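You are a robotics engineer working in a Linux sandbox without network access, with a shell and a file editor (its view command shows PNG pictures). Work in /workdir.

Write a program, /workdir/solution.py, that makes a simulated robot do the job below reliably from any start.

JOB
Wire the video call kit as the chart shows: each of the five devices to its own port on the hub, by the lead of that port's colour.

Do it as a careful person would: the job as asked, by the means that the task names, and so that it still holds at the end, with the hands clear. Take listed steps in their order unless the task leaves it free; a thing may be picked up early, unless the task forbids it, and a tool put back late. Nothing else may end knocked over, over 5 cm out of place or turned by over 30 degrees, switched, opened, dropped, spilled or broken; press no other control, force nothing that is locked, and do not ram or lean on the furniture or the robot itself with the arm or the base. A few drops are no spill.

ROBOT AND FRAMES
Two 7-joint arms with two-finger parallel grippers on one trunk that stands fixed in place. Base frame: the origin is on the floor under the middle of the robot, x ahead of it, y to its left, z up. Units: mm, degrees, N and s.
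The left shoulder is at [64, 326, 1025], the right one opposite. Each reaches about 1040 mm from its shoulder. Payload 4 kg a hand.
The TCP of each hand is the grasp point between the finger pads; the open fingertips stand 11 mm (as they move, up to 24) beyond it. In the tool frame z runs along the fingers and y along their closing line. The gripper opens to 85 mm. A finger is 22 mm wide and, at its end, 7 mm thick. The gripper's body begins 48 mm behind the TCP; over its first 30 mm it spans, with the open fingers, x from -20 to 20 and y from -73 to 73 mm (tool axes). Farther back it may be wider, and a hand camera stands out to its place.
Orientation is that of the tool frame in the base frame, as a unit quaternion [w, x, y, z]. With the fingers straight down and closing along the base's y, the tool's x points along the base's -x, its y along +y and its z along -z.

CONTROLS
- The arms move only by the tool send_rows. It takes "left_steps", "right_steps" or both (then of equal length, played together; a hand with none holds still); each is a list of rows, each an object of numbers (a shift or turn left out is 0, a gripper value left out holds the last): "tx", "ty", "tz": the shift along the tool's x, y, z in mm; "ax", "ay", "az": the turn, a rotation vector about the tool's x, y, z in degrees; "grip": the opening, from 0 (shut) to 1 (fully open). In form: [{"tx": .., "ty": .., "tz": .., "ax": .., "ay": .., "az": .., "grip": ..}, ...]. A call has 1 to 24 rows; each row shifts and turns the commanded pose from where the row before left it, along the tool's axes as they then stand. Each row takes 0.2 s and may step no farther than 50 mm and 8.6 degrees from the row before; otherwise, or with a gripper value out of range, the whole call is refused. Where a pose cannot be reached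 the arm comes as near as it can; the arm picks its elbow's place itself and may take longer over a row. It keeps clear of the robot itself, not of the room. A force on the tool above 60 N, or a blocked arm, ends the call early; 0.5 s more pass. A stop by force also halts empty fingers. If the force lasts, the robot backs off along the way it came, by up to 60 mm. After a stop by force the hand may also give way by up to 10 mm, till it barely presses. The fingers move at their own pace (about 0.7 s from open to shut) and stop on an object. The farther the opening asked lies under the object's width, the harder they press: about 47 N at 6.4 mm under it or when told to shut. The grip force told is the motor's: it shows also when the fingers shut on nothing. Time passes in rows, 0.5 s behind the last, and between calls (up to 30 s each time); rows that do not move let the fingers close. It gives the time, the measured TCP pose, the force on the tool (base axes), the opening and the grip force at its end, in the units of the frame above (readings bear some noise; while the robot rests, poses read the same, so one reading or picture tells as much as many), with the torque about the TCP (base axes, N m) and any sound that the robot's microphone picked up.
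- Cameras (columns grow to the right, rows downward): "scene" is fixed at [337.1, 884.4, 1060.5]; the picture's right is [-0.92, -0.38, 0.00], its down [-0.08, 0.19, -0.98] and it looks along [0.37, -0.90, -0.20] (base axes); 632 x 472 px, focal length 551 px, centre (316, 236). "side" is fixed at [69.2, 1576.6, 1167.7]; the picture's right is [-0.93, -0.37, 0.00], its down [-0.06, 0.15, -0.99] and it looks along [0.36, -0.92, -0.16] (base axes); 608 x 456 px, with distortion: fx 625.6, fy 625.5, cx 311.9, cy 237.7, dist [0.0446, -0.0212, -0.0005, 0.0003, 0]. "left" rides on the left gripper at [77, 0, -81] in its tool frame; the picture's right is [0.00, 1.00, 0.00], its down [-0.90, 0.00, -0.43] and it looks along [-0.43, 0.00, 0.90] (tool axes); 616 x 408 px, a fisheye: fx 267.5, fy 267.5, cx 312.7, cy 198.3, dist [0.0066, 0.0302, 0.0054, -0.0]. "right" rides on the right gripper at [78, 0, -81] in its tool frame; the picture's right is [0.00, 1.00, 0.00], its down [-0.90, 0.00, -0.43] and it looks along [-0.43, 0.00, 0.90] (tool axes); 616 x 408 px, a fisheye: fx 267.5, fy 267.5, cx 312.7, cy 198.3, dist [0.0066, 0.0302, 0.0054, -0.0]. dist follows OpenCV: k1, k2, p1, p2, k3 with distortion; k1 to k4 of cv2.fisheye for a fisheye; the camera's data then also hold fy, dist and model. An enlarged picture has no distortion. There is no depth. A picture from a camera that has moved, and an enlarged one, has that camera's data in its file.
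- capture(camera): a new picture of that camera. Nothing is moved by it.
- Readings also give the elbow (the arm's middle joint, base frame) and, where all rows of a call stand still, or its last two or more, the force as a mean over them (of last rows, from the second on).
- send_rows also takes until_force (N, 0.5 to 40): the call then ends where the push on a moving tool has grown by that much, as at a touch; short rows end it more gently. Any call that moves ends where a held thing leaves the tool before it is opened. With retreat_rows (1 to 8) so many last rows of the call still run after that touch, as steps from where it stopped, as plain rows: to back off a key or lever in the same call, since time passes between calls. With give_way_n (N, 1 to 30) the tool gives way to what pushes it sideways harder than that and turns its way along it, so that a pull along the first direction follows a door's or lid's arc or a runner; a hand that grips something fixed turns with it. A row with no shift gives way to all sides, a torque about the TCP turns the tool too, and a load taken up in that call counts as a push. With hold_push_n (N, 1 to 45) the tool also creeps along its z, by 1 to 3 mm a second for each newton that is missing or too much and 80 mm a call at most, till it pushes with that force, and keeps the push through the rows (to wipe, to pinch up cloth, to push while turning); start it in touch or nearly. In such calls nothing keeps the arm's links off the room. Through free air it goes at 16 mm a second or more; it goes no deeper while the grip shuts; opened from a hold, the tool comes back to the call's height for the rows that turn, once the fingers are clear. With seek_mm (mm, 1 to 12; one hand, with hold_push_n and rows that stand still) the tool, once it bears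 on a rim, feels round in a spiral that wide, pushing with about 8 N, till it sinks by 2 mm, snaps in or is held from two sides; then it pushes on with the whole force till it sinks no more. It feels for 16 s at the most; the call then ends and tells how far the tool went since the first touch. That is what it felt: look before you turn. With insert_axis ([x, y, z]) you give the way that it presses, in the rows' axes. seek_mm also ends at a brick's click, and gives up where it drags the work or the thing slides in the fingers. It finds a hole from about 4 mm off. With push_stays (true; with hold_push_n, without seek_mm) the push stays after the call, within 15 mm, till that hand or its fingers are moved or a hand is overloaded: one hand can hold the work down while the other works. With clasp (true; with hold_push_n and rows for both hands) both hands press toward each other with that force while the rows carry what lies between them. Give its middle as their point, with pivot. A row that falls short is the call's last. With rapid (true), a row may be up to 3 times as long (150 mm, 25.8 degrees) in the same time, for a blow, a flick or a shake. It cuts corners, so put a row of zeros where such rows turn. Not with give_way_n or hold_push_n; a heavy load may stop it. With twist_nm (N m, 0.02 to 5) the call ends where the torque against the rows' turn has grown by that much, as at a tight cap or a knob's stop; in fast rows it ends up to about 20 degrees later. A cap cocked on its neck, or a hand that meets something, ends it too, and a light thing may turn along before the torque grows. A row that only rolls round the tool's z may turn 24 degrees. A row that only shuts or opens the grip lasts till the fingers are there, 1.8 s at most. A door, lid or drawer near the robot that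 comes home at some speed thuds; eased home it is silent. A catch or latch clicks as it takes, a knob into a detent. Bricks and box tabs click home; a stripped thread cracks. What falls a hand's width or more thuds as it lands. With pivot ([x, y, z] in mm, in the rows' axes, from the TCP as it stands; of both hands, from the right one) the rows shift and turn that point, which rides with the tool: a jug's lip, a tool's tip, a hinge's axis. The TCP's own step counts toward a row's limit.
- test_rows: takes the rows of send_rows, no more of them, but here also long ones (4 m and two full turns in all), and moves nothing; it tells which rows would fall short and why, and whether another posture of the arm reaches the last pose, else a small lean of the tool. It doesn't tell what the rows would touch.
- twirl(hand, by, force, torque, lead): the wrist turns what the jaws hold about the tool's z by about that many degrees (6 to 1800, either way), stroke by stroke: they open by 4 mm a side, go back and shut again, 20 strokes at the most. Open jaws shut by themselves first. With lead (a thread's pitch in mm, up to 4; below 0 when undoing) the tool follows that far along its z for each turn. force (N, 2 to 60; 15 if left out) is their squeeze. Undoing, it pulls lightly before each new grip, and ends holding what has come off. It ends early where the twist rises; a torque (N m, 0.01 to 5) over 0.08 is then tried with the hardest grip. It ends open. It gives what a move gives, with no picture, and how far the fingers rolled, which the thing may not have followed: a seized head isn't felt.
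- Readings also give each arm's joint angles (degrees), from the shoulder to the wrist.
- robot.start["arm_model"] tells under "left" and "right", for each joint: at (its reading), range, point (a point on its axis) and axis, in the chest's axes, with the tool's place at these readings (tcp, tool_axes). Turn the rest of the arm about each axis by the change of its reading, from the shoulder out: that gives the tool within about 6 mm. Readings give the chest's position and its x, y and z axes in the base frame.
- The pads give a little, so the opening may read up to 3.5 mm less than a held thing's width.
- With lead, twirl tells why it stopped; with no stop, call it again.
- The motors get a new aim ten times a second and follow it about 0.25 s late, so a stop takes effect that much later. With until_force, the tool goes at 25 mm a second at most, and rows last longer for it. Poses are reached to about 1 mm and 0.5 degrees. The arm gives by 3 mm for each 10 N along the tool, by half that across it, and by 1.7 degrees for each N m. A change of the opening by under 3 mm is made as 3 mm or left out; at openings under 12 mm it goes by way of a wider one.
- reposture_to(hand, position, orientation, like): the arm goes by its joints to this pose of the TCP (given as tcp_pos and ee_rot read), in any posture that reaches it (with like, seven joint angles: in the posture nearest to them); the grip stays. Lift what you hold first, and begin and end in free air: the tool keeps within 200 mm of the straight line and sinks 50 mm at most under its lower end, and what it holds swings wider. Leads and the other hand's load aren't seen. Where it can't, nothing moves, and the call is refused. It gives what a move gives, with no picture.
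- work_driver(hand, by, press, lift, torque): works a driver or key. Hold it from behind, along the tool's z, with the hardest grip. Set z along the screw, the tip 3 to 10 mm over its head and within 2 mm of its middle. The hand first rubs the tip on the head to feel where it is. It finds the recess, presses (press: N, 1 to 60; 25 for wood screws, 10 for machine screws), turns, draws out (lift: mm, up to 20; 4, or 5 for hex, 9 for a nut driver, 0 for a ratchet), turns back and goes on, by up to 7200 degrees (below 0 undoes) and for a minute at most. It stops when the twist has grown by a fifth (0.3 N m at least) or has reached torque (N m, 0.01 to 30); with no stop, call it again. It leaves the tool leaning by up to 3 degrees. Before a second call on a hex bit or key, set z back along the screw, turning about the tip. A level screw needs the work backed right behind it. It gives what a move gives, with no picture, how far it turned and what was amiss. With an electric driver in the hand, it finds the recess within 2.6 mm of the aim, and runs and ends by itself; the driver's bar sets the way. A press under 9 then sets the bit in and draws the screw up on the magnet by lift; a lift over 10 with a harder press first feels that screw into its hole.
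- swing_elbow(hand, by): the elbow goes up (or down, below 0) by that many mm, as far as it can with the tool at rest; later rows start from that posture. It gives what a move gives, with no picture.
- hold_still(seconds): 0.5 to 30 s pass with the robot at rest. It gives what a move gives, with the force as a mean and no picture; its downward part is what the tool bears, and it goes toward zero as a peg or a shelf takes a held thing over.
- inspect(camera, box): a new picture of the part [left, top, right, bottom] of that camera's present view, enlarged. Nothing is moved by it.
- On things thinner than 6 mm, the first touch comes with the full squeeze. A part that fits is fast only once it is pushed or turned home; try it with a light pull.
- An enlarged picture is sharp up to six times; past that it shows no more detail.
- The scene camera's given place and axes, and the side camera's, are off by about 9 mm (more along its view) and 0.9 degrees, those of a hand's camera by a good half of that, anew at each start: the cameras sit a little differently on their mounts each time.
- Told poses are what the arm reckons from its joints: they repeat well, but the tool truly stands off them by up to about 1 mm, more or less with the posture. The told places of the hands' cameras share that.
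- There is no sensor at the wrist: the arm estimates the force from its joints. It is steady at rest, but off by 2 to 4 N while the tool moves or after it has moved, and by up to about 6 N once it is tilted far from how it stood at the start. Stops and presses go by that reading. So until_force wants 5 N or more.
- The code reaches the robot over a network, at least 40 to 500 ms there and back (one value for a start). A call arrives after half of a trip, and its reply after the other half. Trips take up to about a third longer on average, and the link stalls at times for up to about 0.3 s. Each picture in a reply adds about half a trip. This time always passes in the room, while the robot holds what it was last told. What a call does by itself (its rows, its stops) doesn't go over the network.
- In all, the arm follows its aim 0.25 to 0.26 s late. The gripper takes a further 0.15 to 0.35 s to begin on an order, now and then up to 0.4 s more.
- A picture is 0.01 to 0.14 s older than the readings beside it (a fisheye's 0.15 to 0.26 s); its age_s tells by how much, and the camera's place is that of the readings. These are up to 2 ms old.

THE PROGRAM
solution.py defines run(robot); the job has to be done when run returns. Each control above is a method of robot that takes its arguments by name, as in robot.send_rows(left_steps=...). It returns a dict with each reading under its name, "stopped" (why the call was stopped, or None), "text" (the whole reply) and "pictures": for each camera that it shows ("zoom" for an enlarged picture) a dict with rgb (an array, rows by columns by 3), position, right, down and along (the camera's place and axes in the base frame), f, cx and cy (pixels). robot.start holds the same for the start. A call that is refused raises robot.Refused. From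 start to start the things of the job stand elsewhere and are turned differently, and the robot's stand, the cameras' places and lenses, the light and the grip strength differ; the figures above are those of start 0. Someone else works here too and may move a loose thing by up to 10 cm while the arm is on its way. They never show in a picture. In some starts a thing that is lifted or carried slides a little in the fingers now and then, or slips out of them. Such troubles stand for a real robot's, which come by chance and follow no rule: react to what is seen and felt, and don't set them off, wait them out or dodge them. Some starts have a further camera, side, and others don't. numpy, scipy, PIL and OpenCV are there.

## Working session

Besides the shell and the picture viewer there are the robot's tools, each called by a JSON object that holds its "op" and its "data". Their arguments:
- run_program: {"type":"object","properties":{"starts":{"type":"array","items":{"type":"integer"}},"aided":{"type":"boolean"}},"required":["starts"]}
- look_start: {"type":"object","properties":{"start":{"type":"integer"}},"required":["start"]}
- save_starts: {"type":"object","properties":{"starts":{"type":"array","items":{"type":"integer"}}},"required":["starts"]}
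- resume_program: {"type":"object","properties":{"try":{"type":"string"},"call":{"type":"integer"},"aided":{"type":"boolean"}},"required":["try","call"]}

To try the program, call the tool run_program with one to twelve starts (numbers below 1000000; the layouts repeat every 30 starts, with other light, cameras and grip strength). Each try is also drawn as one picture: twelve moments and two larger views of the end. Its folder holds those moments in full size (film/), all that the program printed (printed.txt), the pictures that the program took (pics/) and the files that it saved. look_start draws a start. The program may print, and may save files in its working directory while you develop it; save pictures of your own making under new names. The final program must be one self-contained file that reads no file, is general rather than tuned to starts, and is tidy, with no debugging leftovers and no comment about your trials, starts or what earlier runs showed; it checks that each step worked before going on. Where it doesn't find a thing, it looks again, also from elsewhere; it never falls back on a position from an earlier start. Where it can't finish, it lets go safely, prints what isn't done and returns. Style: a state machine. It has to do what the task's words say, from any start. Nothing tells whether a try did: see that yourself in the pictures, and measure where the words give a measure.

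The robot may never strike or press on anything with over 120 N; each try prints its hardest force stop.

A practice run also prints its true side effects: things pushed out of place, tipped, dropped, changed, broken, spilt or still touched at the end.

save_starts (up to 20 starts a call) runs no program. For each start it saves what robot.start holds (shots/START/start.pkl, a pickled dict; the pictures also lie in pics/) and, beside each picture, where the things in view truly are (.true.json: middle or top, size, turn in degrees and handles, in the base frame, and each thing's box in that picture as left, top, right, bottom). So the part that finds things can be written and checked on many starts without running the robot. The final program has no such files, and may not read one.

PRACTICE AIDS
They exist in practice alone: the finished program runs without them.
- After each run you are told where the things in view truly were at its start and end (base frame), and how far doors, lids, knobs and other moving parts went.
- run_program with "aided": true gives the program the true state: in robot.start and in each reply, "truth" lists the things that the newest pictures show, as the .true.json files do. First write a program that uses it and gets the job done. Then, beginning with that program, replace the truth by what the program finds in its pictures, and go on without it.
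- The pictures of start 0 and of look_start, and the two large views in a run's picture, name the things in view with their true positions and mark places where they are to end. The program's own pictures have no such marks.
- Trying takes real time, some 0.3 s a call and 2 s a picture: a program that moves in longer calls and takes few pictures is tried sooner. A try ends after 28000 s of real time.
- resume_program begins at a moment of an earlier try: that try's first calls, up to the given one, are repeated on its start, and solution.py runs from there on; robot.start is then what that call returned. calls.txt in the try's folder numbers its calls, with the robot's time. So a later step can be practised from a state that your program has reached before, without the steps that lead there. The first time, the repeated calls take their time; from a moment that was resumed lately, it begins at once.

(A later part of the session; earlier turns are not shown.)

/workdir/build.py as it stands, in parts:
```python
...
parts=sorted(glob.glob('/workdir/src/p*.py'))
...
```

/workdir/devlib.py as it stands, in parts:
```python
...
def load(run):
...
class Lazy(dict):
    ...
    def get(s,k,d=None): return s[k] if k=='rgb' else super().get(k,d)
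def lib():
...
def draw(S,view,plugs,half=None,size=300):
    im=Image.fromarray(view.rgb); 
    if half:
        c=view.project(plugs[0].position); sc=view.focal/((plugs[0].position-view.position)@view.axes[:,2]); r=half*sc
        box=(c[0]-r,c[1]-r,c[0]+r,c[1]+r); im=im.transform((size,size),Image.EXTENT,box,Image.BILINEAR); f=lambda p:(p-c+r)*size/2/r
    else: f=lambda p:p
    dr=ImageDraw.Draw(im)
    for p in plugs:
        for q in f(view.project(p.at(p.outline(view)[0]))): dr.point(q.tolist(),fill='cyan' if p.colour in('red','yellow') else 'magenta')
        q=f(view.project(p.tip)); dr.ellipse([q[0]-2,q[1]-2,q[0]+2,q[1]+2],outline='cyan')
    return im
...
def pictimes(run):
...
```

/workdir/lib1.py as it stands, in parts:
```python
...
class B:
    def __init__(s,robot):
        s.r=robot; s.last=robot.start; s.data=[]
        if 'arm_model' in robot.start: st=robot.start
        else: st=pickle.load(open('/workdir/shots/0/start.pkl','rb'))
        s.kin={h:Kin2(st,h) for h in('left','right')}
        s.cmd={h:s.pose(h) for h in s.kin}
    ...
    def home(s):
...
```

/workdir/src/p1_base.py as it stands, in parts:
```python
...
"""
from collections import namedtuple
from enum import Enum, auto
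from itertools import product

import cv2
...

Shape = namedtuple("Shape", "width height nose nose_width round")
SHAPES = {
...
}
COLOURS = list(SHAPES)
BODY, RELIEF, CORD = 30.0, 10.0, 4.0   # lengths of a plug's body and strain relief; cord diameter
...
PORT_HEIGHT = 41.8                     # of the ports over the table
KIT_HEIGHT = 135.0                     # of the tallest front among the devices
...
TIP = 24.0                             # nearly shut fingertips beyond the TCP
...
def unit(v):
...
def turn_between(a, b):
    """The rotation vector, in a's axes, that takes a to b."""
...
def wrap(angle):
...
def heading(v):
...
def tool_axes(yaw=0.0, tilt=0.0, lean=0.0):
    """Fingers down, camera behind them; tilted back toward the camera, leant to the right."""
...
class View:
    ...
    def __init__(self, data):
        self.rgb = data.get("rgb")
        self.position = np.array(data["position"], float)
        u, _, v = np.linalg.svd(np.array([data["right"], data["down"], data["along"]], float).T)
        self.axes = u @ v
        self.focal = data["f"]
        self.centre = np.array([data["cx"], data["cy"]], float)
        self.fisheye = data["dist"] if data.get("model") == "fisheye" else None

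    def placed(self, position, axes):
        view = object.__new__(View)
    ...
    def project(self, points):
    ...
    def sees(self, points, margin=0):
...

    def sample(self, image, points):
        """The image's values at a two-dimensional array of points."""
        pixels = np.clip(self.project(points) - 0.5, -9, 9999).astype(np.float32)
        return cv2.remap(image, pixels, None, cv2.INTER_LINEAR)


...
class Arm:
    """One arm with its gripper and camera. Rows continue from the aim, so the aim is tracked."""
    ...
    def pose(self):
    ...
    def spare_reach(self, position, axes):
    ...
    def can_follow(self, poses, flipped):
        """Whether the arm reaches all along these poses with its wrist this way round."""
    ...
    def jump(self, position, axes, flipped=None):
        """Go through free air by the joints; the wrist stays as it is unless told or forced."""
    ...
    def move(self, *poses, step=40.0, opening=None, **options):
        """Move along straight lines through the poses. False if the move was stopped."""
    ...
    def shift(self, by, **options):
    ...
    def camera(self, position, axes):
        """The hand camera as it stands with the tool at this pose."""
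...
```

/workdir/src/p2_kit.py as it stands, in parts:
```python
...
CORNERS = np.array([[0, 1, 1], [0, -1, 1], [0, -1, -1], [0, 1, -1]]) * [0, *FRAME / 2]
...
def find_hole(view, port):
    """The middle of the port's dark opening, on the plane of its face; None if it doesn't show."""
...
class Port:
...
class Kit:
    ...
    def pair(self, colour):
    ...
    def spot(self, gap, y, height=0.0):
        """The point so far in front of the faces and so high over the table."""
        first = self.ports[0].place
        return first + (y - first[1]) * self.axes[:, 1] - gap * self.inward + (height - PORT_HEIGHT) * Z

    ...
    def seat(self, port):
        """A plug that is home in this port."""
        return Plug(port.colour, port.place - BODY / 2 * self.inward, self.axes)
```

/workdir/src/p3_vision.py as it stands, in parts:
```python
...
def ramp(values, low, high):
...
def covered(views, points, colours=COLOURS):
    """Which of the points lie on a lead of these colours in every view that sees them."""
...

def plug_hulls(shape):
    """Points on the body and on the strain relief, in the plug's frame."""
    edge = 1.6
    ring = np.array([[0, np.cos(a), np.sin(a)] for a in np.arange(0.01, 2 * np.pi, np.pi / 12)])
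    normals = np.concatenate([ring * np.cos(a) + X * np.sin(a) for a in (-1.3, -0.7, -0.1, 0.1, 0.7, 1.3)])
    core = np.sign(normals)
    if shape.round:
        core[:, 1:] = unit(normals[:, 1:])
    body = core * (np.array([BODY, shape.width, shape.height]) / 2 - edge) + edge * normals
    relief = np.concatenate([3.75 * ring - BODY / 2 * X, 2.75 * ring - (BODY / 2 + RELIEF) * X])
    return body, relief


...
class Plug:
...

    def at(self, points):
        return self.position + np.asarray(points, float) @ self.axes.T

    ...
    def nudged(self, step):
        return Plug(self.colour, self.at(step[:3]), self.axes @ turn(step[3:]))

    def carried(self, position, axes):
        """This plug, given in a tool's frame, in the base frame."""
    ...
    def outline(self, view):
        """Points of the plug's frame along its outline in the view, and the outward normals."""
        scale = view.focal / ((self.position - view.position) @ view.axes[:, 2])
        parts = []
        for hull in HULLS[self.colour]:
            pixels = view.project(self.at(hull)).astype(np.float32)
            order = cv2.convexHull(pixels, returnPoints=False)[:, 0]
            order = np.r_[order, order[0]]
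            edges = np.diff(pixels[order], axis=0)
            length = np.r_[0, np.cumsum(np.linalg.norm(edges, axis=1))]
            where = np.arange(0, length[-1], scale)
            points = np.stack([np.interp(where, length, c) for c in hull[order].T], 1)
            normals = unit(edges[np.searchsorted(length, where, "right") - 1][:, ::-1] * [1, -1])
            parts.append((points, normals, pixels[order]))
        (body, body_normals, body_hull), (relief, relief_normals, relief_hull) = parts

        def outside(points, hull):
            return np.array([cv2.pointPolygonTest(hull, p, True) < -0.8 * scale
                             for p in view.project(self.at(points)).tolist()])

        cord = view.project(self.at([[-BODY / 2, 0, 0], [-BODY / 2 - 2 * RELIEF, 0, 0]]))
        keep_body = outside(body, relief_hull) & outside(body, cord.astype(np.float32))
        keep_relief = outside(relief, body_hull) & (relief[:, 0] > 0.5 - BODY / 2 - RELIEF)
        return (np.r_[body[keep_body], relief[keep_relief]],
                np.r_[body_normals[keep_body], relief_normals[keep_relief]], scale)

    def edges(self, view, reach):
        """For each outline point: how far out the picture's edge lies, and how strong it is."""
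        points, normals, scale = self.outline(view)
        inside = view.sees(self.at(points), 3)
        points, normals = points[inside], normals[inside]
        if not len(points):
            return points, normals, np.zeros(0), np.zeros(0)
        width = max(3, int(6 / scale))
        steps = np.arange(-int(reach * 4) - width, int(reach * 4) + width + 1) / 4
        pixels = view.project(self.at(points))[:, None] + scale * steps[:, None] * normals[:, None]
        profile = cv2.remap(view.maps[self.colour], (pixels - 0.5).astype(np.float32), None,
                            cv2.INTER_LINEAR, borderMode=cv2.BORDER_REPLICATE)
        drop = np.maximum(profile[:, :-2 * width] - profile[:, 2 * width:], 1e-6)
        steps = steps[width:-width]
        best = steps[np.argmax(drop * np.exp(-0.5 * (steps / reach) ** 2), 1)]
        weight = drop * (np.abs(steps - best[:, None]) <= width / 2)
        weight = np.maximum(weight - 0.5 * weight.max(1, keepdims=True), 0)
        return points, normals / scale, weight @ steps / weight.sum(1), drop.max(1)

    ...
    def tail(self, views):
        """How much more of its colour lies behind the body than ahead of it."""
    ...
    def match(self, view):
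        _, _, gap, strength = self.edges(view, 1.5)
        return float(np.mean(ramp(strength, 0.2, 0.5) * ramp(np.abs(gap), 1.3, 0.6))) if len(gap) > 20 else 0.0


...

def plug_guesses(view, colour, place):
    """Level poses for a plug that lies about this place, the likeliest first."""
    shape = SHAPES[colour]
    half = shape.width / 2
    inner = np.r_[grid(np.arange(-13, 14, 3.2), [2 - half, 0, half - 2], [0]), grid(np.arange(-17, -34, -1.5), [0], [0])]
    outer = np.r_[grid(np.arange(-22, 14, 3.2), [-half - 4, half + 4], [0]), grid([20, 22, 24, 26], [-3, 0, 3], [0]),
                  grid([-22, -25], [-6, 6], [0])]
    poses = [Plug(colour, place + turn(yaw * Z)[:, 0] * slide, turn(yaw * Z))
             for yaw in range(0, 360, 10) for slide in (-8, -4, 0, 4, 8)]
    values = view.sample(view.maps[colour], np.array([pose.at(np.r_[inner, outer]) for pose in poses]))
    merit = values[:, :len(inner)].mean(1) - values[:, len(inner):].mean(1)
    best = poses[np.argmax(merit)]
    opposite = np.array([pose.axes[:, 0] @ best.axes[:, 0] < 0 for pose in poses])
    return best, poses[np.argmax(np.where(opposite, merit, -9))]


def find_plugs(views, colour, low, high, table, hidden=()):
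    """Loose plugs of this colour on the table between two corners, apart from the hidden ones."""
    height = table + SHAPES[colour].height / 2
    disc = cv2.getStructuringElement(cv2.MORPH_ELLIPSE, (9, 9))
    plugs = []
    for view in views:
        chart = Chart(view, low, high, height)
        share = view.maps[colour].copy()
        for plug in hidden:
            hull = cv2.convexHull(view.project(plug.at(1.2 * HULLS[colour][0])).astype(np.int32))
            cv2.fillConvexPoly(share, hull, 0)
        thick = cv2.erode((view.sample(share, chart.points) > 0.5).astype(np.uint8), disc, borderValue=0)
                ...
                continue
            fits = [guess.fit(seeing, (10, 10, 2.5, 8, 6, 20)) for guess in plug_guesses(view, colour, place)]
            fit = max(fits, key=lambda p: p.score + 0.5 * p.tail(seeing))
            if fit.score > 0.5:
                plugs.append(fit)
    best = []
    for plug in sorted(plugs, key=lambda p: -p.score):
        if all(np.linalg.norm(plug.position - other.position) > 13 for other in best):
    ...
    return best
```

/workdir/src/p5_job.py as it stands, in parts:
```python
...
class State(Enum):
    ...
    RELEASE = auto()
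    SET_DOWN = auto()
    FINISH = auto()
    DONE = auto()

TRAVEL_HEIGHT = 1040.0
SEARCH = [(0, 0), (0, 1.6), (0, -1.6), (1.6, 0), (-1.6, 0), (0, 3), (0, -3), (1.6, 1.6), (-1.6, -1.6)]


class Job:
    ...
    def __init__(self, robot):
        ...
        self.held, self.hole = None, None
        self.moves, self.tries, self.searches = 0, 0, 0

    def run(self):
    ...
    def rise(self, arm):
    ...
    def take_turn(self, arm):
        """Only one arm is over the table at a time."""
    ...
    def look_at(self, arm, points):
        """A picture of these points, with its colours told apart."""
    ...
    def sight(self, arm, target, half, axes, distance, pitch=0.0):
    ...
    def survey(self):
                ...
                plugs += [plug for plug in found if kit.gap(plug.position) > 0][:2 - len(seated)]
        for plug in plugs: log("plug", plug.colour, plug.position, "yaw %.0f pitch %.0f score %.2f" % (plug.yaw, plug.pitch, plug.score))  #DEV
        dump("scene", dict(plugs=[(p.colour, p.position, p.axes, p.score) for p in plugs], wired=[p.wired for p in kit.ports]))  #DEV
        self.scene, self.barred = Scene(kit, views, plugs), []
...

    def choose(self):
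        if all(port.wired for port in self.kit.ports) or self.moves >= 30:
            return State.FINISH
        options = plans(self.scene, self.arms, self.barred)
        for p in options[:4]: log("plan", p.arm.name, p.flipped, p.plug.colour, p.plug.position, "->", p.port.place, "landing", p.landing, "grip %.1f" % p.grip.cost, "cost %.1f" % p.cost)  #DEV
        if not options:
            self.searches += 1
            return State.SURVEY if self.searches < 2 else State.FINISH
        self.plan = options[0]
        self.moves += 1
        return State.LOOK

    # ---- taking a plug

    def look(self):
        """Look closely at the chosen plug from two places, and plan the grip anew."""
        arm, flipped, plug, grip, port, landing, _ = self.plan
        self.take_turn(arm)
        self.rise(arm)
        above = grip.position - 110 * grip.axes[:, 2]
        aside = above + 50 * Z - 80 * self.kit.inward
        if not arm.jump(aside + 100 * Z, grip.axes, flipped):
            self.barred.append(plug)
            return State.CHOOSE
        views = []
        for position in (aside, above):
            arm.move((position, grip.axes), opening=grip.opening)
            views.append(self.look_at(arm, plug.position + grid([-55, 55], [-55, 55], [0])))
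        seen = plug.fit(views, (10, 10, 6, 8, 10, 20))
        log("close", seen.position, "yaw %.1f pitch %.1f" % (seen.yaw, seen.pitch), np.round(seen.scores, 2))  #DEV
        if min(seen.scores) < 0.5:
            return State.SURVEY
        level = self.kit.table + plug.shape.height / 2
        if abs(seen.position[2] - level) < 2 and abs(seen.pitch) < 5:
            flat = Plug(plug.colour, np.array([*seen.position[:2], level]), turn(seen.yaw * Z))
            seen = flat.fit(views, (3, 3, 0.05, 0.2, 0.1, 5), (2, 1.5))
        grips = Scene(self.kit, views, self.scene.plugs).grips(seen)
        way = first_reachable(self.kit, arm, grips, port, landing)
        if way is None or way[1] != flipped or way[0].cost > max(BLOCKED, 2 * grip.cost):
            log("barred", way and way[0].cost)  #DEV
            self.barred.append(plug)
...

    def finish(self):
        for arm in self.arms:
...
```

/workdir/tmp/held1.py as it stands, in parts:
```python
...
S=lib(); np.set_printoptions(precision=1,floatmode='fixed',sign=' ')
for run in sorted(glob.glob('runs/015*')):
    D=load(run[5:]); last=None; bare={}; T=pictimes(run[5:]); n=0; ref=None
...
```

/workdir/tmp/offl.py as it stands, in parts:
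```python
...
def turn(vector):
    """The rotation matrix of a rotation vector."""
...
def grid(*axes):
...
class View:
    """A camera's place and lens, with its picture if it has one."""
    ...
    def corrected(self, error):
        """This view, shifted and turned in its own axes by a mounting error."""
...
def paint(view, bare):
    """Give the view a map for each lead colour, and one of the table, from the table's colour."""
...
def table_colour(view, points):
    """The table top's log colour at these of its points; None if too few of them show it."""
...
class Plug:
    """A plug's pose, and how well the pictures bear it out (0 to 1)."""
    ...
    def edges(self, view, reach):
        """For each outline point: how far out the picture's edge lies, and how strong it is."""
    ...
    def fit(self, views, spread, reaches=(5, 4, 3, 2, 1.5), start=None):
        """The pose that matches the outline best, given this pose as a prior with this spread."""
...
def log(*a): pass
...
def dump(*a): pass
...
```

View /workdir/tmp/m.png

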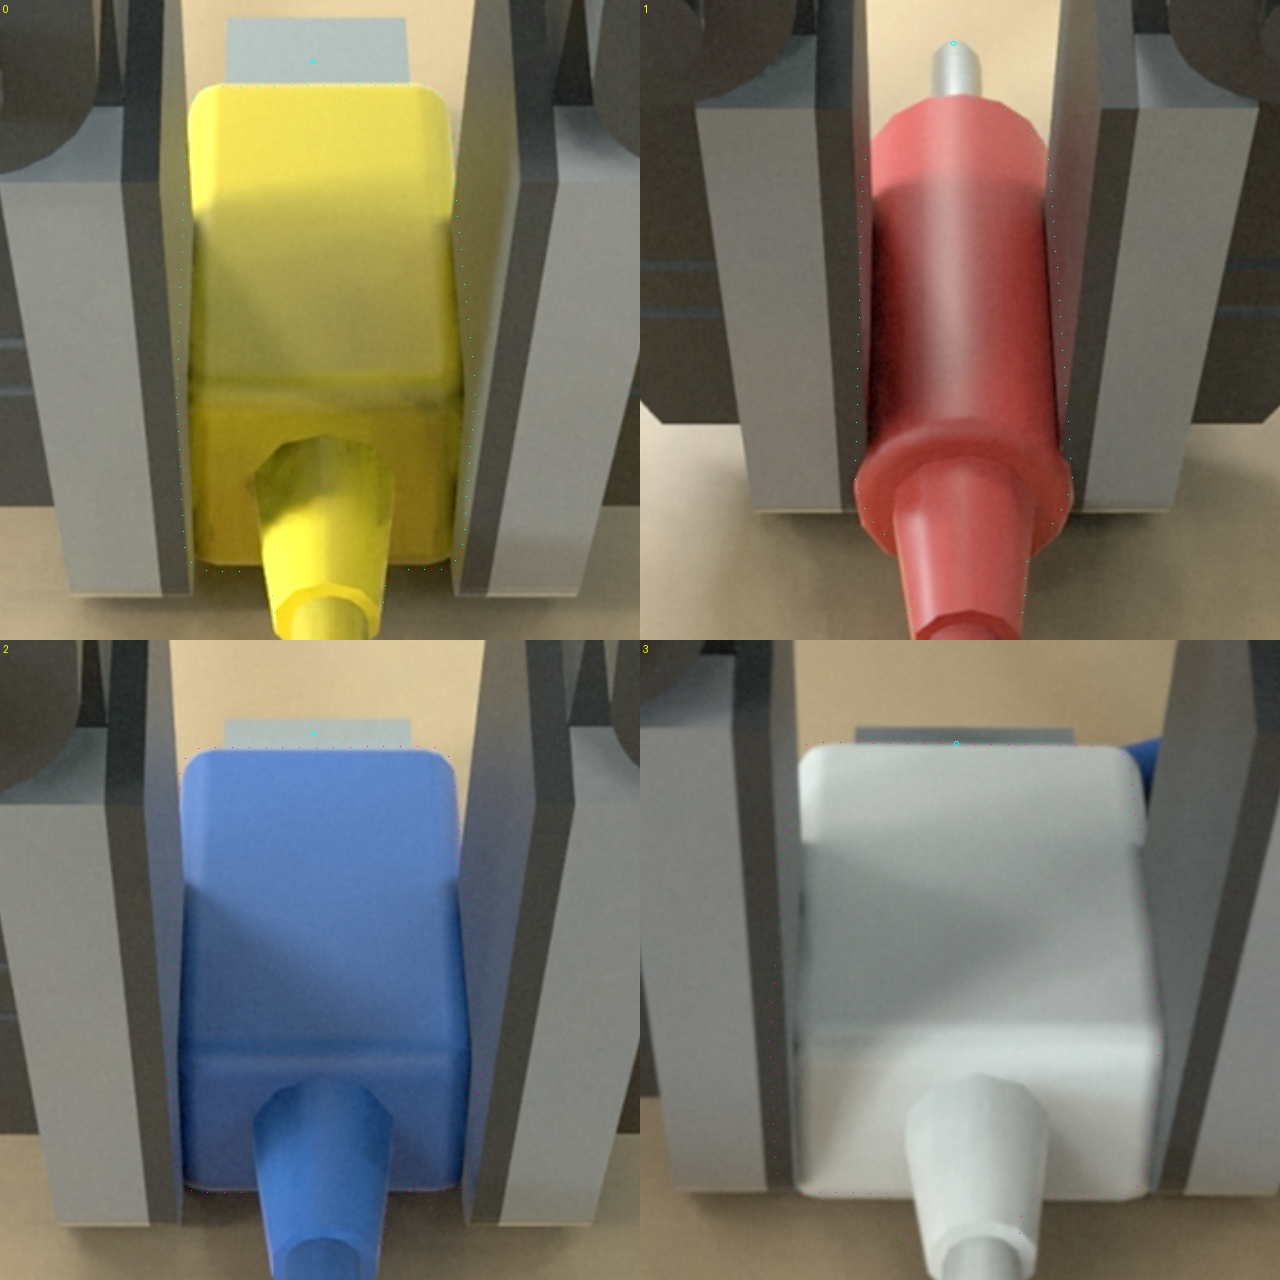

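```bash
cd /workdir && cat >> devlib.py <<'EOF'
def walk(S,run):
    """yield (kind, data, last picture, painted view maker, time)"""
    D=load(run); T=pictimes(run); bare={}; last=None
    for k,d in D:
        if k=='pic':
            last=d
            if d['tag']=='SURVEY' and d['hand'] not in bare:
                v=S.View(d['pic']).corrected(d['error']); b=S.table_colour(v,S.grid(np.arange(490,690,7),np.arange(-500,700,7),[740]))
                if b is not None: bare[d['hand']]=b
        yield k,d,last,(lambda p=last: S.paint(S.View(p['pic']).corrected(p['error']),bare[p['hand']])),(T[last['n']] if last else 0)
EOF
cat > tmp/held3.py <<'EOF'
from devlib import *
import glob,warnings; warnings.simplefilter('ignore')
S=lib(); np.set_printoptions(precision=2,floatmode='fixed',sign=' '); G={}
def zones(q,v):
    p,n,g,s=q.edges(v,1.2); w=q.shape.width/2; ok=s>0.3
    k=0.55 if q.shape.round else 0.75
    Z=[(p[:,0]>13)&(abs(p[:,1])<k*w),(p[:,0]>9)&(p[:,0]<13)&(abs(p[:,1])>k*w),(abs(p[:,0])<8),(p[:,0]<-13)&(p[:,0]>-15.001)&(abs(p[:,1])<.85*w)&(p[:,2]<-1),(p[:,0]<-16)&(p[:,0]>-20),(p[:,0]<-20)]
    return [np.mean(g[m&ok]) for m in Z]
for run in sorted(glob.glob('runs/015*')):
    looks=[]
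    for k,d,last,view,t in walk(S,run[5:]):
        if '251' in run and t>250: break
        if k=='pic' and d['tag']=='LOOK': looks.append(view)
        if k=='held' and last['tag']=='GRASP':
            e=S.Plug(d['colour'],d['position'],d['axes'])
            if abs(e.position[2]-740.7-e.shape.height/2)>1.5 or abs(e.pitch)>1: continue
            lv=S.Plug(e.colour,np.array([*e.position[:2],740.3+e.shape.height/2]),S.turn(e.yaw*S.Z))
            v=view(); G.setdefault((e.colour,'hand'),[]).append(zones(lv.fit([v],(5,5,.02,.1,.02,3)),v))
            v=looks[-1](); G.setdefault((e.colour,'look'),[]).append(zones(lv.fit([v],(5,5,.02,.1,.02,3)),v))
print('front fside side rear relief1 relief2')
for c in sorted(G): print(c,len(G[c]),np.nanmean(G[c],0),np.nanstd(G[c],0))
EOF
./py tmp/held3.py
```

```text
front fside side rear relief1 relief2
('blue', 'hand') 8 [-0.15 -0.31 -0.08 -0.16   nan  0.08] [ 0.10  0.11  0.28  0.11   nan  0.08]
('blue', 'look') 8 [-0.10 -0.14 -0.08 -0.21  0.09 -0.00] [ 0.03  0.04  0.04  0.05  0.02  0.03]
('green', 'hand') 6 [-0.15 -0.19 -0.14 -0.19   nan  0.09] [ 0.12  0.12  0.13  0.19   nan  0.10]
('green', 'look') 6 [-0.12 -0.12 -0.09 -0.26  0.15  0.03] [ 0.05  0.19  0.22  0.15  0.04  0.03]
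('red', 'hand') 4 [ 0.11 -0.04 -0.14  0.29  0.17  0.25] [ 0.18  0.40  0.20  0.48  0.00  0.03]
('red', 'look') 4 [ 0.11 -0.08  0.01  0.45  0.38  0.27] [ 0.03  0.04  0.03  0.27  0.07  0.03]
('white', 'hand') 14 [ 0.16 -0.25 -0.41  0.11  0.12 -0.13] [ 0.29  0.24  0.20  0.39  0.11  0.25]
('white', 'look') 14 [-0.02  0.12  0.14 -0.01  0.30  0.23] [ 0.28  0.06  0.06  0.24  0.05  0.11]
('yellow', 'hand') 4 [-0.05 -0.16 -0.33 -0.00   nan  0.30] [ 0.10  0.14  0.04  0.10   nan  0.09]
('yellow', 'look') 4 [-0.04  0.09  0.18 -0.10  0.33  0.24] [ 0.04  0.06  0.06  0.05  0.02  0.04]
```

```bash
cd /workdir && python3 - <<'EOF'
def sub(t,a,b,n=1):
    assert t.count(a)>=1,a
    return t.replace(a,b)
p='src/p1_base.py'; t=open(p).read()
t=t[:t.index('Shape = namedtuple')]+'''Shape = namedtuple("Shape", "colour kind width height nose nose_width")
SHAPES = {shape.colour: shape for shape in (
    Shape("red", "round", 12, 12, 14, 3.5),
    Shape("green", "flat", 16, 14, 13, 11.7),
    Shape("blue", "flat", 17, 11, 9, 12),
    Shape("yellow", "flat", 16, 14, 13, 11.7),
    Shape("white", "flat", 21, 12, 9, 14),
)}
'''+t[t.index('COLOURS = list'):]
t=sub(t,"from collections import namedtuple\n","from collections import Counter, namedtuple\n")
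t=sub(t,"from itertools import product\n","from functools import lru_cache, partial\nfrom itertools import product\n")
t=sub(t,'''        self.fisheye = data["dist"] if data.get("model") == "fisheye" else None
''','''        self.fisheye = data["dist"] if data.get("model") == "fisheye" else None
        self.blind = []
''')
t=sub(t,'''    def sample(self, image''','''    def silhouette(self, points):
        return cv2.convexHull(self.project(points).astype(np.float32))

    def within(self, silhouette, points, margin=0.0):
        return np.array([cv2.pointPolygonTest(silhouette, pixel, True) > -margin
                         for pixel in self.project(points).tolist()], bool)

    def sample(self, image''')
open(p,'w').write(t)

p='src/p3_vision.py'; t=open(p).read()
a=t.index('def plug_hulls'); b=t.index('    def at(self, points)')
t=t[:a]+'''def lying(colour):
    """The shapes in which this lead's plug may lie: as it should, or on its narrow side."""
    shape = SHAPES[colour]
    on_side = shape._replace(kind="on side", width=shape.height, height=shape.width)
    return [shape] if shape.kind == "round" else [shape, on_side]


@lru_cache(None)
def hulls(shape):
    """Points on the body and on the strain relief, in the plug's frame."""
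    edge = 0.8 if shape.kind == "round" else 1.8
    ring = np.array([[0, np.cos(a), np.sin(a)] for a in np.arange(0.01, 2 * np.pi, np.pi / 12)])
    normals = np.concatenate([ring * np.cos(a) + X * np.sin(a) for a in (-1.3, -0.7, -0.1, 0.1, 0.7, 1.3)])
    core = np.sign(normals)
    if shape.kind == "round":
        core[:, 1:] = unit(normals[:, 1:])
    body = core * (np.array([BODY, shape.width, shape.height]) / 2 - edge) + edge * normals
    relief = np.concatenate([3.95 * ring - BODY / 2 * X, 2.85 * ring - (BODY / 2 + RELIEF) * X])
    return body, relief


class Plug:
    """A plug's pose, and how well the pictures bear it out (0 to 1)."""

    def __init__(self, shape, position, axes, score=0.0):
        self.shape, self.colour = shape, shape.colour
        self.position, self.axes, self.score = position, axes, score

'''+t[b:]
t=t.replace("Plug(self.colour,","Plug(self.shape,").replace("HULLS[self.colour]","hulls(self.shape)")
a=t.index('            parts.append((points, normals, pixels[order]))'); b=t.index('    def edges(self')
t=t[:a]+'''            parts.append((points, normals, pixels[order]))
        (body, body_normals, body_hull), (relief, relief_normals, relief_hull) = parts
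        cord = view.silhouette(self.at(grid([-BODY / 2, -BODY / 2 - 2 * RELIEF], [-0.1, 0.1], [0])))

        def clear(points, *silhouettes):
            return ~np.any([view.within(s, self.at(points), 0.8 * scale)
                            for s in (*silhouettes, *view.blind)], 0)

        keep_body = clear(body, relief_hull, cord)
        keep_relief = clear(relief, body_hull) & (relief[:, 0] > 0.5 - BODY / 2 - RELIEF)
        return (np.r_[body[keep_body], relief[keep_relief]],
                np.r_[body_normals[keep_body], relief_normals[keep_relief]], scale)

'''+t[b:]
t=sub(t,"if len(gap) > 20 else 0.0","if len(gap) > 12 else 0.0")
t=sub(t,'''def plug_guesses(view, colour, place):
    """Level poses for a plug that lies about this place, the likeliest first."""
    shape = SHAPES[colour]
''','''def plug_guesses(view, shape, place):
    """Level poses for a plug that lies about this place, the likeliest first."""
''')
t=sub(t,"poses = [Plug(colour, place +","poses = [Plug(shape, place +")
t=sub(t,"values = view.sample(view.maps[colour], np.array","values = view.sample(view.maps[shape.colour], np.array")
t=sub(t,"HULLS[colour][0]","hulls(plug.shape)[0]")
t=sub(t,'''            fits = [guess.fit(seeing, (10, 10, 2.5, 8, 6, 20)) for guess in plug_guesses(view, colour, place)]
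            fit = max(fits, key=lambda p: p.score + 0.5 * p.tail(seeing))
            if fit.score > 0.5:
                plugs.append(fit)
''','''            fits = []
            for shape in lying(colour):
                if not any(fit.score > 0.85 for fit in fits):
                    both = [guess.fit(seeing, (10, 10, 2.5, 8, 6, 20))
                            for guess in plug_guesses(view, shape, place)]
                    fits.append(max(both, key=lambda p: p.score + 0.5 * p.tail(seeing)))
            plugs += [fit for fit in fits if fit.score > 0.5]
''')
t=sub(t,"for plug in sorted(plugs, key=lambda p: -p.score):","for plug in sorted(plugs, key=likelihood, reverse=True):")
t=sub(t,"def find_plugs(",'''def likelihood(plug):
    return plug.score - 0.08 * (plug.shape.kind == "on side")


def find_plugs(''')
t+='''

def cord_at(views, colour, place):
    """The single straight piece of this cord that lies on the table about here, as a Plug."""
    points = grid(np.arange(-14, 15), np.arange(-14, 15), [0])
    points = place + points[np.linalg.norm(points, axis=1) < 14]
    points = points[covered(views, points, [colour])]
    if len(points) < 45:
        return None
    _, spread, directions = np.linalg.svd((points - points.mean(0)) / np.sqrt(len(points)), False)
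    if spread[0] < 6 or spread[1] > 2:
        return None
    return Plug(Shape(colour, "cord", CORD, CORD, 0, 0), points.mean(0), turn(heading(directions[0]) * Z))
'''
open(p,'w').write(t)
p='src/p2_kit.py'; t=open(p).read()
t=sub(t,"return Plug(port.colour,","return Plug(SHAPES[port.colour],")
t=sub(t,"return first + (y - first[1]) * self.axes[:, 1] - gap * self.inward + (height - PORT_HEIGHT) * Z","return np.array([*(first + (y - first[1]) * self.axes[:, 1] - gap * self.inward)[:2], self.table + height])")
open(p,'w').write(t)
EOF
cat > src/p4_plan.py <<'EOF'


# ---------------------------------------------------------------- grips and clear spots

Grip = namedtuple("Grip", "position axes opening held cost")
BLOCKED = 30.0      # the cost from which on a grip is likely to catch another cord
ARCH = 150.0        # how far a wired cord bows out beyond its plugs


def in_gripper(points, opening, margin):
    """Which of these points of the tool frame lie within the outline of the hand and its camera."""
    x, y, z = points.T
    depths = [-200, -100, -80, -64, -40, -17, 11, TIP]
    half = opening / 2
    thick = np.interp(z, depths, [45, 45, 38, 20, 20, 19, 14, 11])
    wide = np.interp(z, depths, [45, 50, 62, 62 + half / 3, half + 42, half + 30, half + 14, half + 7.5])
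    hand = (np.abs(x) < thick + margin) & (np.abs(y) < wide + margin) & (z < TIP)
    return hand | ((x > 0) & (x < 102 + margin) & (np.abs(y) < 25 + margin) & (z < -56 + margin))


def lowest_tip(position, axes, opening):
    return (position + grid([-11, 11], [-1, 1], [TIP]) * [1, opening / 2 + 7.5, 1] @ axes.T)[:, 2].min()


def squared(held):
    """The held plug as the closing pads leave it: midway between them and in line with them."""
    nose = unit(held.axes[:, 0] * [1, 0, 1])
    swing = Rotation.from_rotvec(np.cross(held.axes[:, 0], nose)).as_matrix()
    return Plug(held.shape, held.position * [1, 0, 1], swing @ held.axes)


class Scene:
    """The kit and the loose plugs, with the pictures that show the cords."""

    def __init__(self, kit, views, plugs):
        self.kit, self.views, self.plugs = kit, views, plugs

    def fronts(self, place):
        """Points on the kit's fronts, and on the plugs in them, near this place."""
        kit = self.kit
        ys = np.arange(kit.ports[0].place[1] - 75, kit.ports[-1].place[1] + 60, 8)
        feet = np.array([kit.spot(0, y) for y in ys if abs(y - place[1]) < 220]).reshape(-1, 3)
        points = [feet + height * Z for height in np.arange(6, KIT_HEIGHT, 6)] + [feet - 7 * kit.inward]
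        return np.concatenate(points + [self.body(kit.seat(port)) for port in kit.ports if port.wired])

    @staticmethod
    def body(plug):
        size = [1, plug.shape.width, plug.shape.height]
        return plug.at(grid(np.arange(-20, 21, 5), [-0.5, 0.5], [-0.3, 0.5]) * size)

    def cords(self, plug):
        """Points on other leads near this plug: those that lie on the table, and raised ones."""
        views = [view for view in self.views if view.sees(plug.position)]
        colours = [colour for colour in COLOURS if colour != plug.colour]
        nose = plug.at(grid([BODY / 2 - 1, BODY / 2 + plug.shape.nose + 2], [-8, 8], [-5, 5]))

        def on_leads(points):
            found = covered(views, points, [colour for colour in colours if colour != "white"])
            pale = np.flatnonzero(covered(views, points, ["white"])) if "white" in colours else []
            if len(pale):    # bare metal looks much like the white lead
                found[pale] |= ~np.any([v.within(v.silhouette(nose), points[pale]) for v in views], 0)
            return found

        level = self.kit.table + CORD / 2
        around = grid(np.arange(-30, 21, 2), np.arange(-40, 41, 2), [0]) @ turn(plug.yaw * Z).T
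        low = around + [*plug.position[:2], level]
        high = np.concatenate([low + height * Z for height in range(6, 50, 6)])
        high = high[on_leads(high)]
        if len(high):
            eye = views[0].position
            high = high[~on_leads(eye + (high - eye) * ((level - eye[2]) / (high[:, 2:] - eye[2])))]
        return low[on_leads(low)], high

    def grips(self, plug):
        """The ways to take a plug or cord by its sides without striking anything, the best first."""
        shape = plug.shape
        solids = np.concatenate([self.fronts(plug.position)] + [
            self.body(other) for other in self.plugs if np.linalg.norm(other.position - plug.position) > 10])
        solids = solids[np.linalg.norm(solids - plug.position, axis=1) < 190]
        low, high = self.cords(plug)
        floor = max(self.kit.table, plug.position[2] - shape.height / 2 - 3)
        grips = []
        for cost, axes, back, opening in stances(plug):
            position = plug.at(-back * X) - TIP * axes[:, 2]
            position += axes[:, 2] * (floor - lowest_tip(position, axes, opening)) / axes[2, 2]
            if in_gripper((solids - position) @ axes, opening, 2.5).any():
                continue
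            x, y, _ = np.abs((low - position) @ axes).T
            pinched = (x < 13) & (y < opening / 2 - 1) & (y > shape.width / 2 + 1)
            trodden = (x < 13) & (y < opening / 2 + 9)
            cost += 2 * pinched.sum() + (2 if shape.kind == "cord" else 0.15) * trodden.sum()
            raised = (high - position) @ axes
            raised = np.abs(raised[in_gripper(raised, opening, 1)])
            cost += 0.1 * len(raised) + 2 * (raised[:, 1] < opening / 2).sum()
            grips.append(Grip(position, axes, opening, squared(plug.held(position, axes)), cost))
        return sorted(grips, key=lambda grip: grip.cost)

    def clutter(self, spot, colour):
        """The share of the table round this spot that isn't seen bare, this lead apart."""
        points = spot + grid(np.arange(-40, 41, 4), np.arange(-52, 53, 4), [0])
        seen = np.array([view.sees(points, 2) for view in self.views])
        bare = np.array([sum(view.sample(view.maps[name], points[None])[0] for name in ("table", colour))
                         for view in self.views]) > 0.5
        near = np.exp(-0.5 * (np.linalg.norm(points - spot, axis=1) / 30) ** 2)
        return 1 - float(np.average((bare & seen).sum(0) / np.maximum(seen.sum(0), 1), weights=near))

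    def clear_spots(self, colour, ys, goal):
        """Spots along the middle of the free table with their costs, the best first."""
        spots = [(abs(y - goal) / 40 + abs(gap - 120) / 20, self.kit.spot(gap, y))
                 for gap, y in product((85, 105, 125, 145), ys)]
        return sorted(((cost + 100 * self.clutter(spot, colour), spot) for cost, spot in spots),
                      key=lambda entry: entry[0])

    def pinches(self, colour):
        """Pieces of this lead's cord that lie by themselves on the table."""
        kit = self.kit
        ys = np.arange(kit.ports[0].place[1] - 150, kit.ports[-1].place[1] + 200, 3)
        points = kit.spot(0, 0, CORD / 2) + grid(np.arange(-215, -10, 3), ys, [0]) @ kit.axes.T
        tried, pieces = [], []
        for point in points[covered(self.views, points, [colour])]:
            if all(np.linalg.norm(point - other) > 18 for other in tried):
                tried.append(point)
                pieces.append(cord_at(self.views, colour, point))
        return [piece for piece in pieces if piece]

    def cover(self, colour, usable):
        """How likely this lead, once wired, leaves another with no plug free to be taken."""
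        first, second = (port.place[1] for port in self.kit.pair(colour))
        arch = np.array([self.kit.spot(BODY + RELIEF + ARCH * np.sin(a),
                                       (first + second + np.cos(a) * (first - second)) / 2)
                         for a in np.linspace(0, np.pi, 40)])
        risk = 0.0
        for other in set(COLOURS) - {colour}:
            gaps = [np.linalg.norm(arch - plug.position, axis=1).min()
                    for plug in usable if plug.colour == other]
            risk += np.exp(-0.5 * (max(gaps) / 40) ** 2) if gaps else 0
        return risk


def stances(plug):
    """How the hand may stand to a plug or cord: cost, axes, how far back on it, and opening."""
    if plug.shape.kind == "cord":
        for yaw, lean in product((0, 180), (0, 7, -7)):
            yield abs(lean) / 2, tool_axes(plug.yaw + yaw, 0, lean), 0, 16
        return
    square = plug.shape.kind != "round"
    roll = np.clip(np.degrees(np.arcsin(plug.axes[2, 1])), -20, 20) * square
    for tilt, lean, back, (spare, twist) in product((15, 8, 25, 33), (0, 7, -7, 14, -14), (2, 6, 10),
                                                    ((12, 0), (5, 0), (12, 15), (12, -15))):
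        cost = ((tilt - 13) ** 2 / 35 + (back - 2) ** 2 / 12 + 3 * (spare < 12) + abs(twist) / 3
                + (lean / 7) ** 2 * (4 if square else 1))
        yield cost, tool_axes(plug.yaw + twist, tilt + plug.pitch, lean + roll), back, plug.shape.width + spare


# ---------------------------------------------------------------- routes
# A route is a list of legs, each a list of tool poses, from a grip on. The last leg ends in touch.

def placing(held, position, axes):
    """The tool's pose that puts the held thing at this pose."""
    tool = axes @ held.axes.T
    return position - tool @ held.position, tool


def before(kit, place, held, standoff):
    """The tool's pose that holds the plug straight before this place, so far off."""
    if held.shape.kind == "round":
        side = unit(np.cross(-Z, held.axes[:, 0]))
        held = Plug(held.shape, held.position, np.array([held.axes[:, 0], side, np.cross(held.axes[:, 0], side)]).T)
    return placing(held, place - (standoff + BODY / 2 + held.shape.nose) * kit.inward, kit.axes)


def standoff(held):
    """From how far off the camera sees the port's frame clear of the held plug's body."""
    tilt = np.degrees(np.arcsin(held.axes[2, 0]))
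    return max(32, 20 * np.tan(np.radians(min(tilt + 43, 77))) - held.shape.nose)


def lifted(grip):
    return grip.position - 90 * grip.axes[:, 2], grip.axes


def to_port(kit, port, landing, grip):
    """With a landing, the whole lead is lifted clear of the others and its free plug laid there."""
    position, axes = before(kit, port.place, grip.held, standoff(grip.held))
    arrival = [(position - 15 * kit.inward + 50 * Z, axes), (position, axes)]
    push = [before(kit, port.place, grip.held, -30)]
    if landing is None:
        return [[lifted(grip), *arrival], push]
    upright = kit.axes @ tool_axes(0, 70)
    touch = landing + (kit.cord(port.colour) + 50) * Z + 25 * kit.inward - upright @ grip.held.position
    top = touch + 60 * Z
    onward = unit((arrival[0][0] - touch) * [1, 1, 0])
    return [[lifted(grip), (np.array([top[0], grip.position[1], top[2]]), upright)],
            [(top, upright), (touch, upright), (touch + 110 * (onward - Z), upright), *arrival], push]


def to_spot(spot, yaw, roll, grip):
    """Lay the plug on the table; rolled over far enough, it topples onto its broad side."""
    height = grip.held.shape.height / 2 + 8 * (roll != 0)
    position, axes = placing(grip.held, spot + height * Z, turn(yaw * Z) @ turn(roll * X))
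    return [[lifted(grip), (position + 85 * Z, axes), (position + 20 * Z, axes)], [(position - 10 * Z, axes)]]


def by_cord(spot, ahead, length, grip):
    """Draw a plug to the spot by its cord, which is held so far from it; it lies that way ahead."""
    along = grip.axes @ grip.held.axes[:, 0]
    axes = turn(wrap(heading(ahead) - heading(along)) * Z) @ grip.axes
    position = spot - (length + 10) * ahead - axes @ grip.held.position
    height = min(length + 45, 110) * Z
    return [[(grip.position + height, grip.axes), (position + 60 * ahead + height, axes),
             (position + 25 * Z, axes)], [(position - 4 * Z, axes)]]


def first_reachable(arm, grips, route, wrists=None):
    """The first of these grips that the arm can carry through, with the wrist's way; or None."""
    tried = set()
    for grip in grips:
        if grip.axes.tobytes() not in tried:
            tried.add(grip.axes.tobytes())
            poses = [(grip.position, grip.axes), *sum(route(grip), [])]
            for flipped in wrists or (arm.side < 0, arm.side > 0):
                if arm.can_follow(poses, flipped):
                    return grip, flipped
    return None


# ---------------------------------------------------------------- choosing the next move

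Plan = namedtuple("Plan", "cost kind arm flipped plug grip route port")


class Planner:
    """Lists the moves that are possible: wiring a plug, or making one fit to be wired."""

    def __init__(self, scene, arms, barred):
        self.scene, self.kit, self.arms, self.barred = scene, scene.kit, arms, barred
        self.grips = {plug: [] if self.is_barred(plug) else scene.grips(plug) for plug in scene.plugs}
        self.usable = [plug for plug, grips in self.grips.items() if grips and grips[0].cost < BLOCKED]

    def is_barred(self, plug):
        return any(np.linalg.norm(plug.position - place) < 10 for place in self.barred)

    def plans(self, failures):
        found = []
        for colour in COLOURS:
            free = [port for port in self.kit.pair(colour) if not port.wired]
            lead = [plug for plug in self.scene.plugs if plug.colour == colour]
            if not free:
                continue
            plans = [plan for port in free for plan in self.wirings(lead, port)]
            if failures[colour, "wire"] > 1 or not any(plan.grip.cost < BLOCKED / 2 for plan in plans):
                plans += [*self.moves(lead, free, failures[colour, "move"]), *self.pulls(lead, free)]
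            urgency = 15 * self.scene.cover(colour, self.usable) if len(free) == 2 else -30
            found += [plan._replace(cost=plan.cost + urgency + 8 * failures[colour, plan.kind]) for plan in plans]
        return sorted(found, key=lambda plan: plan.cost)

    def best(self, kind, plug, grips, routes, port=None):
        """For each arm, the plan by the first of these routes (cost, route) that it can follow."""
        for arm in self.arms:
            for cost, route in routes:
                way = first_reachable(arm, grips, route)
                if way:
                    strain = 6 * ramp(arm.spare_reach(*route(way[0])[-1][-1]), 150, 30)
                    yield Plan(cost + way[0].cost + strain, kind, arm, way[1], plug, way[0], route, port)
                    break

    def serves(self, spot, port):
        """Whether one arm reaches both this spot and the port."""
        return any(arm.spare_reach(port.place, tool_axes(0, 25)) > 40
                   and arm.spare_reach(spot + TIP * Z, tool_axes(0, 0)) > 70 for arm in self.arms)

    def wirings(self, lead, port):
        kit, mate = self.kit, self.kit.mate(port)
        direct, relays = partial(to_port, kit, port, None), []
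        if not mate.wired:
            here, there = port.place[1], mate.place[1]
            ys = here + np.sign(there - here) * np.arange(60, kit.cord(port.colour) - 100, 25)
            relays = [(cost + 10, partial(to_port, kit, port, spot))
                      for cost, spot in self.scene.clear_spots(port.colour, ys, there) if self.serves(spot, mate)]
        for plug in lead:
            if plug.shape.kind == "on side":
                continue
            routes = [(0, direct)] if mate.wired else [
                (self.grips[other][0].cost, direct) for other in lead if self.can_stay(other, plug, port)]
            yield from self.best("wire", plug, self.grips[plug], routes + relays[:12], port)

    def can_stay(self, other, plug, port):
        """Whether the other plug can lie where it is meanwhile, and the cord ends without a loop."""
        kit, mate = self.kit, self.kit.mate(port)
        on_left = (plug.position - other.position) @ plug.axes[:, 1] > 0
        return (other is not plug and other in self.usable and on_left == (port.place[1] > mate.place[1])
                and np.linalg.norm(other.position - port.place) < kit.cord(port.colour) - 90
                and np.linalg.norm((other.position - port.place + 50 * kit.inward)[:2]) > 60
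                and any(first_reachable(arm, self.grips[other], partial(to_port, kit, mate, None))
                        for arm in self.arms))

    def better_spots(self, free, y):
        """Clear spots about y for a loose plug of this lead, toward its ports and within its cord."""
        kit, colour = self.kit, free[0].colour
        goal = np.mean([port.place[1] for port in free])
        spots = self.scene.clear_spots(colour, y + np.arange(-200, 201, 25), goal)
        if len(free) == 1:
            spots = [(cost + 15 * (not self.serves(spot, free[0])), spot) for cost, spot in spots
                     if np.linalg.norm(spot - kit.mate(free[0]).place) < kit.cord(colour) - 80]
        return sorted(spots, key=lambda entry: entry[0])

    def layings(self, plug, held, free, attempt):
        """Routes that lay this plug on a clear spot, broad side down, with their costs."""
        rolls = [0] if held.shape.kind != "on side" else [52, -52] if attempt % 2 else [-52, 52]
        routes = []
        for (cost, spot), yaw, roll in product(self.better_spots(free, plug.position[1])[:8],
                                               range(-90, 91, 30), rolls):
            position, axes = placing(held, spot + 8 * Z, turn(yaw * Z) @ turn(roll * X))
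            if not in_gripper((self.scene.fronts(spot) - position) @ axes, 35, 10).any():
                cost += abs(wrap(yaw - plug.yaw)) / 15 + 10 * (roll != rolls[0])
                routes.append((cost, partial(to_spot, spot, yaw, roll)))
        return sorted(routes, key=lambda entry: entry[0])[:20]

    def moves(self, lead, free, attempt):
        for plug in lead:
            if plug in self.usable:
                grips = self.grips[plug][:30]
                routes = self.layings(plug, grips[0].held, free, attempt)
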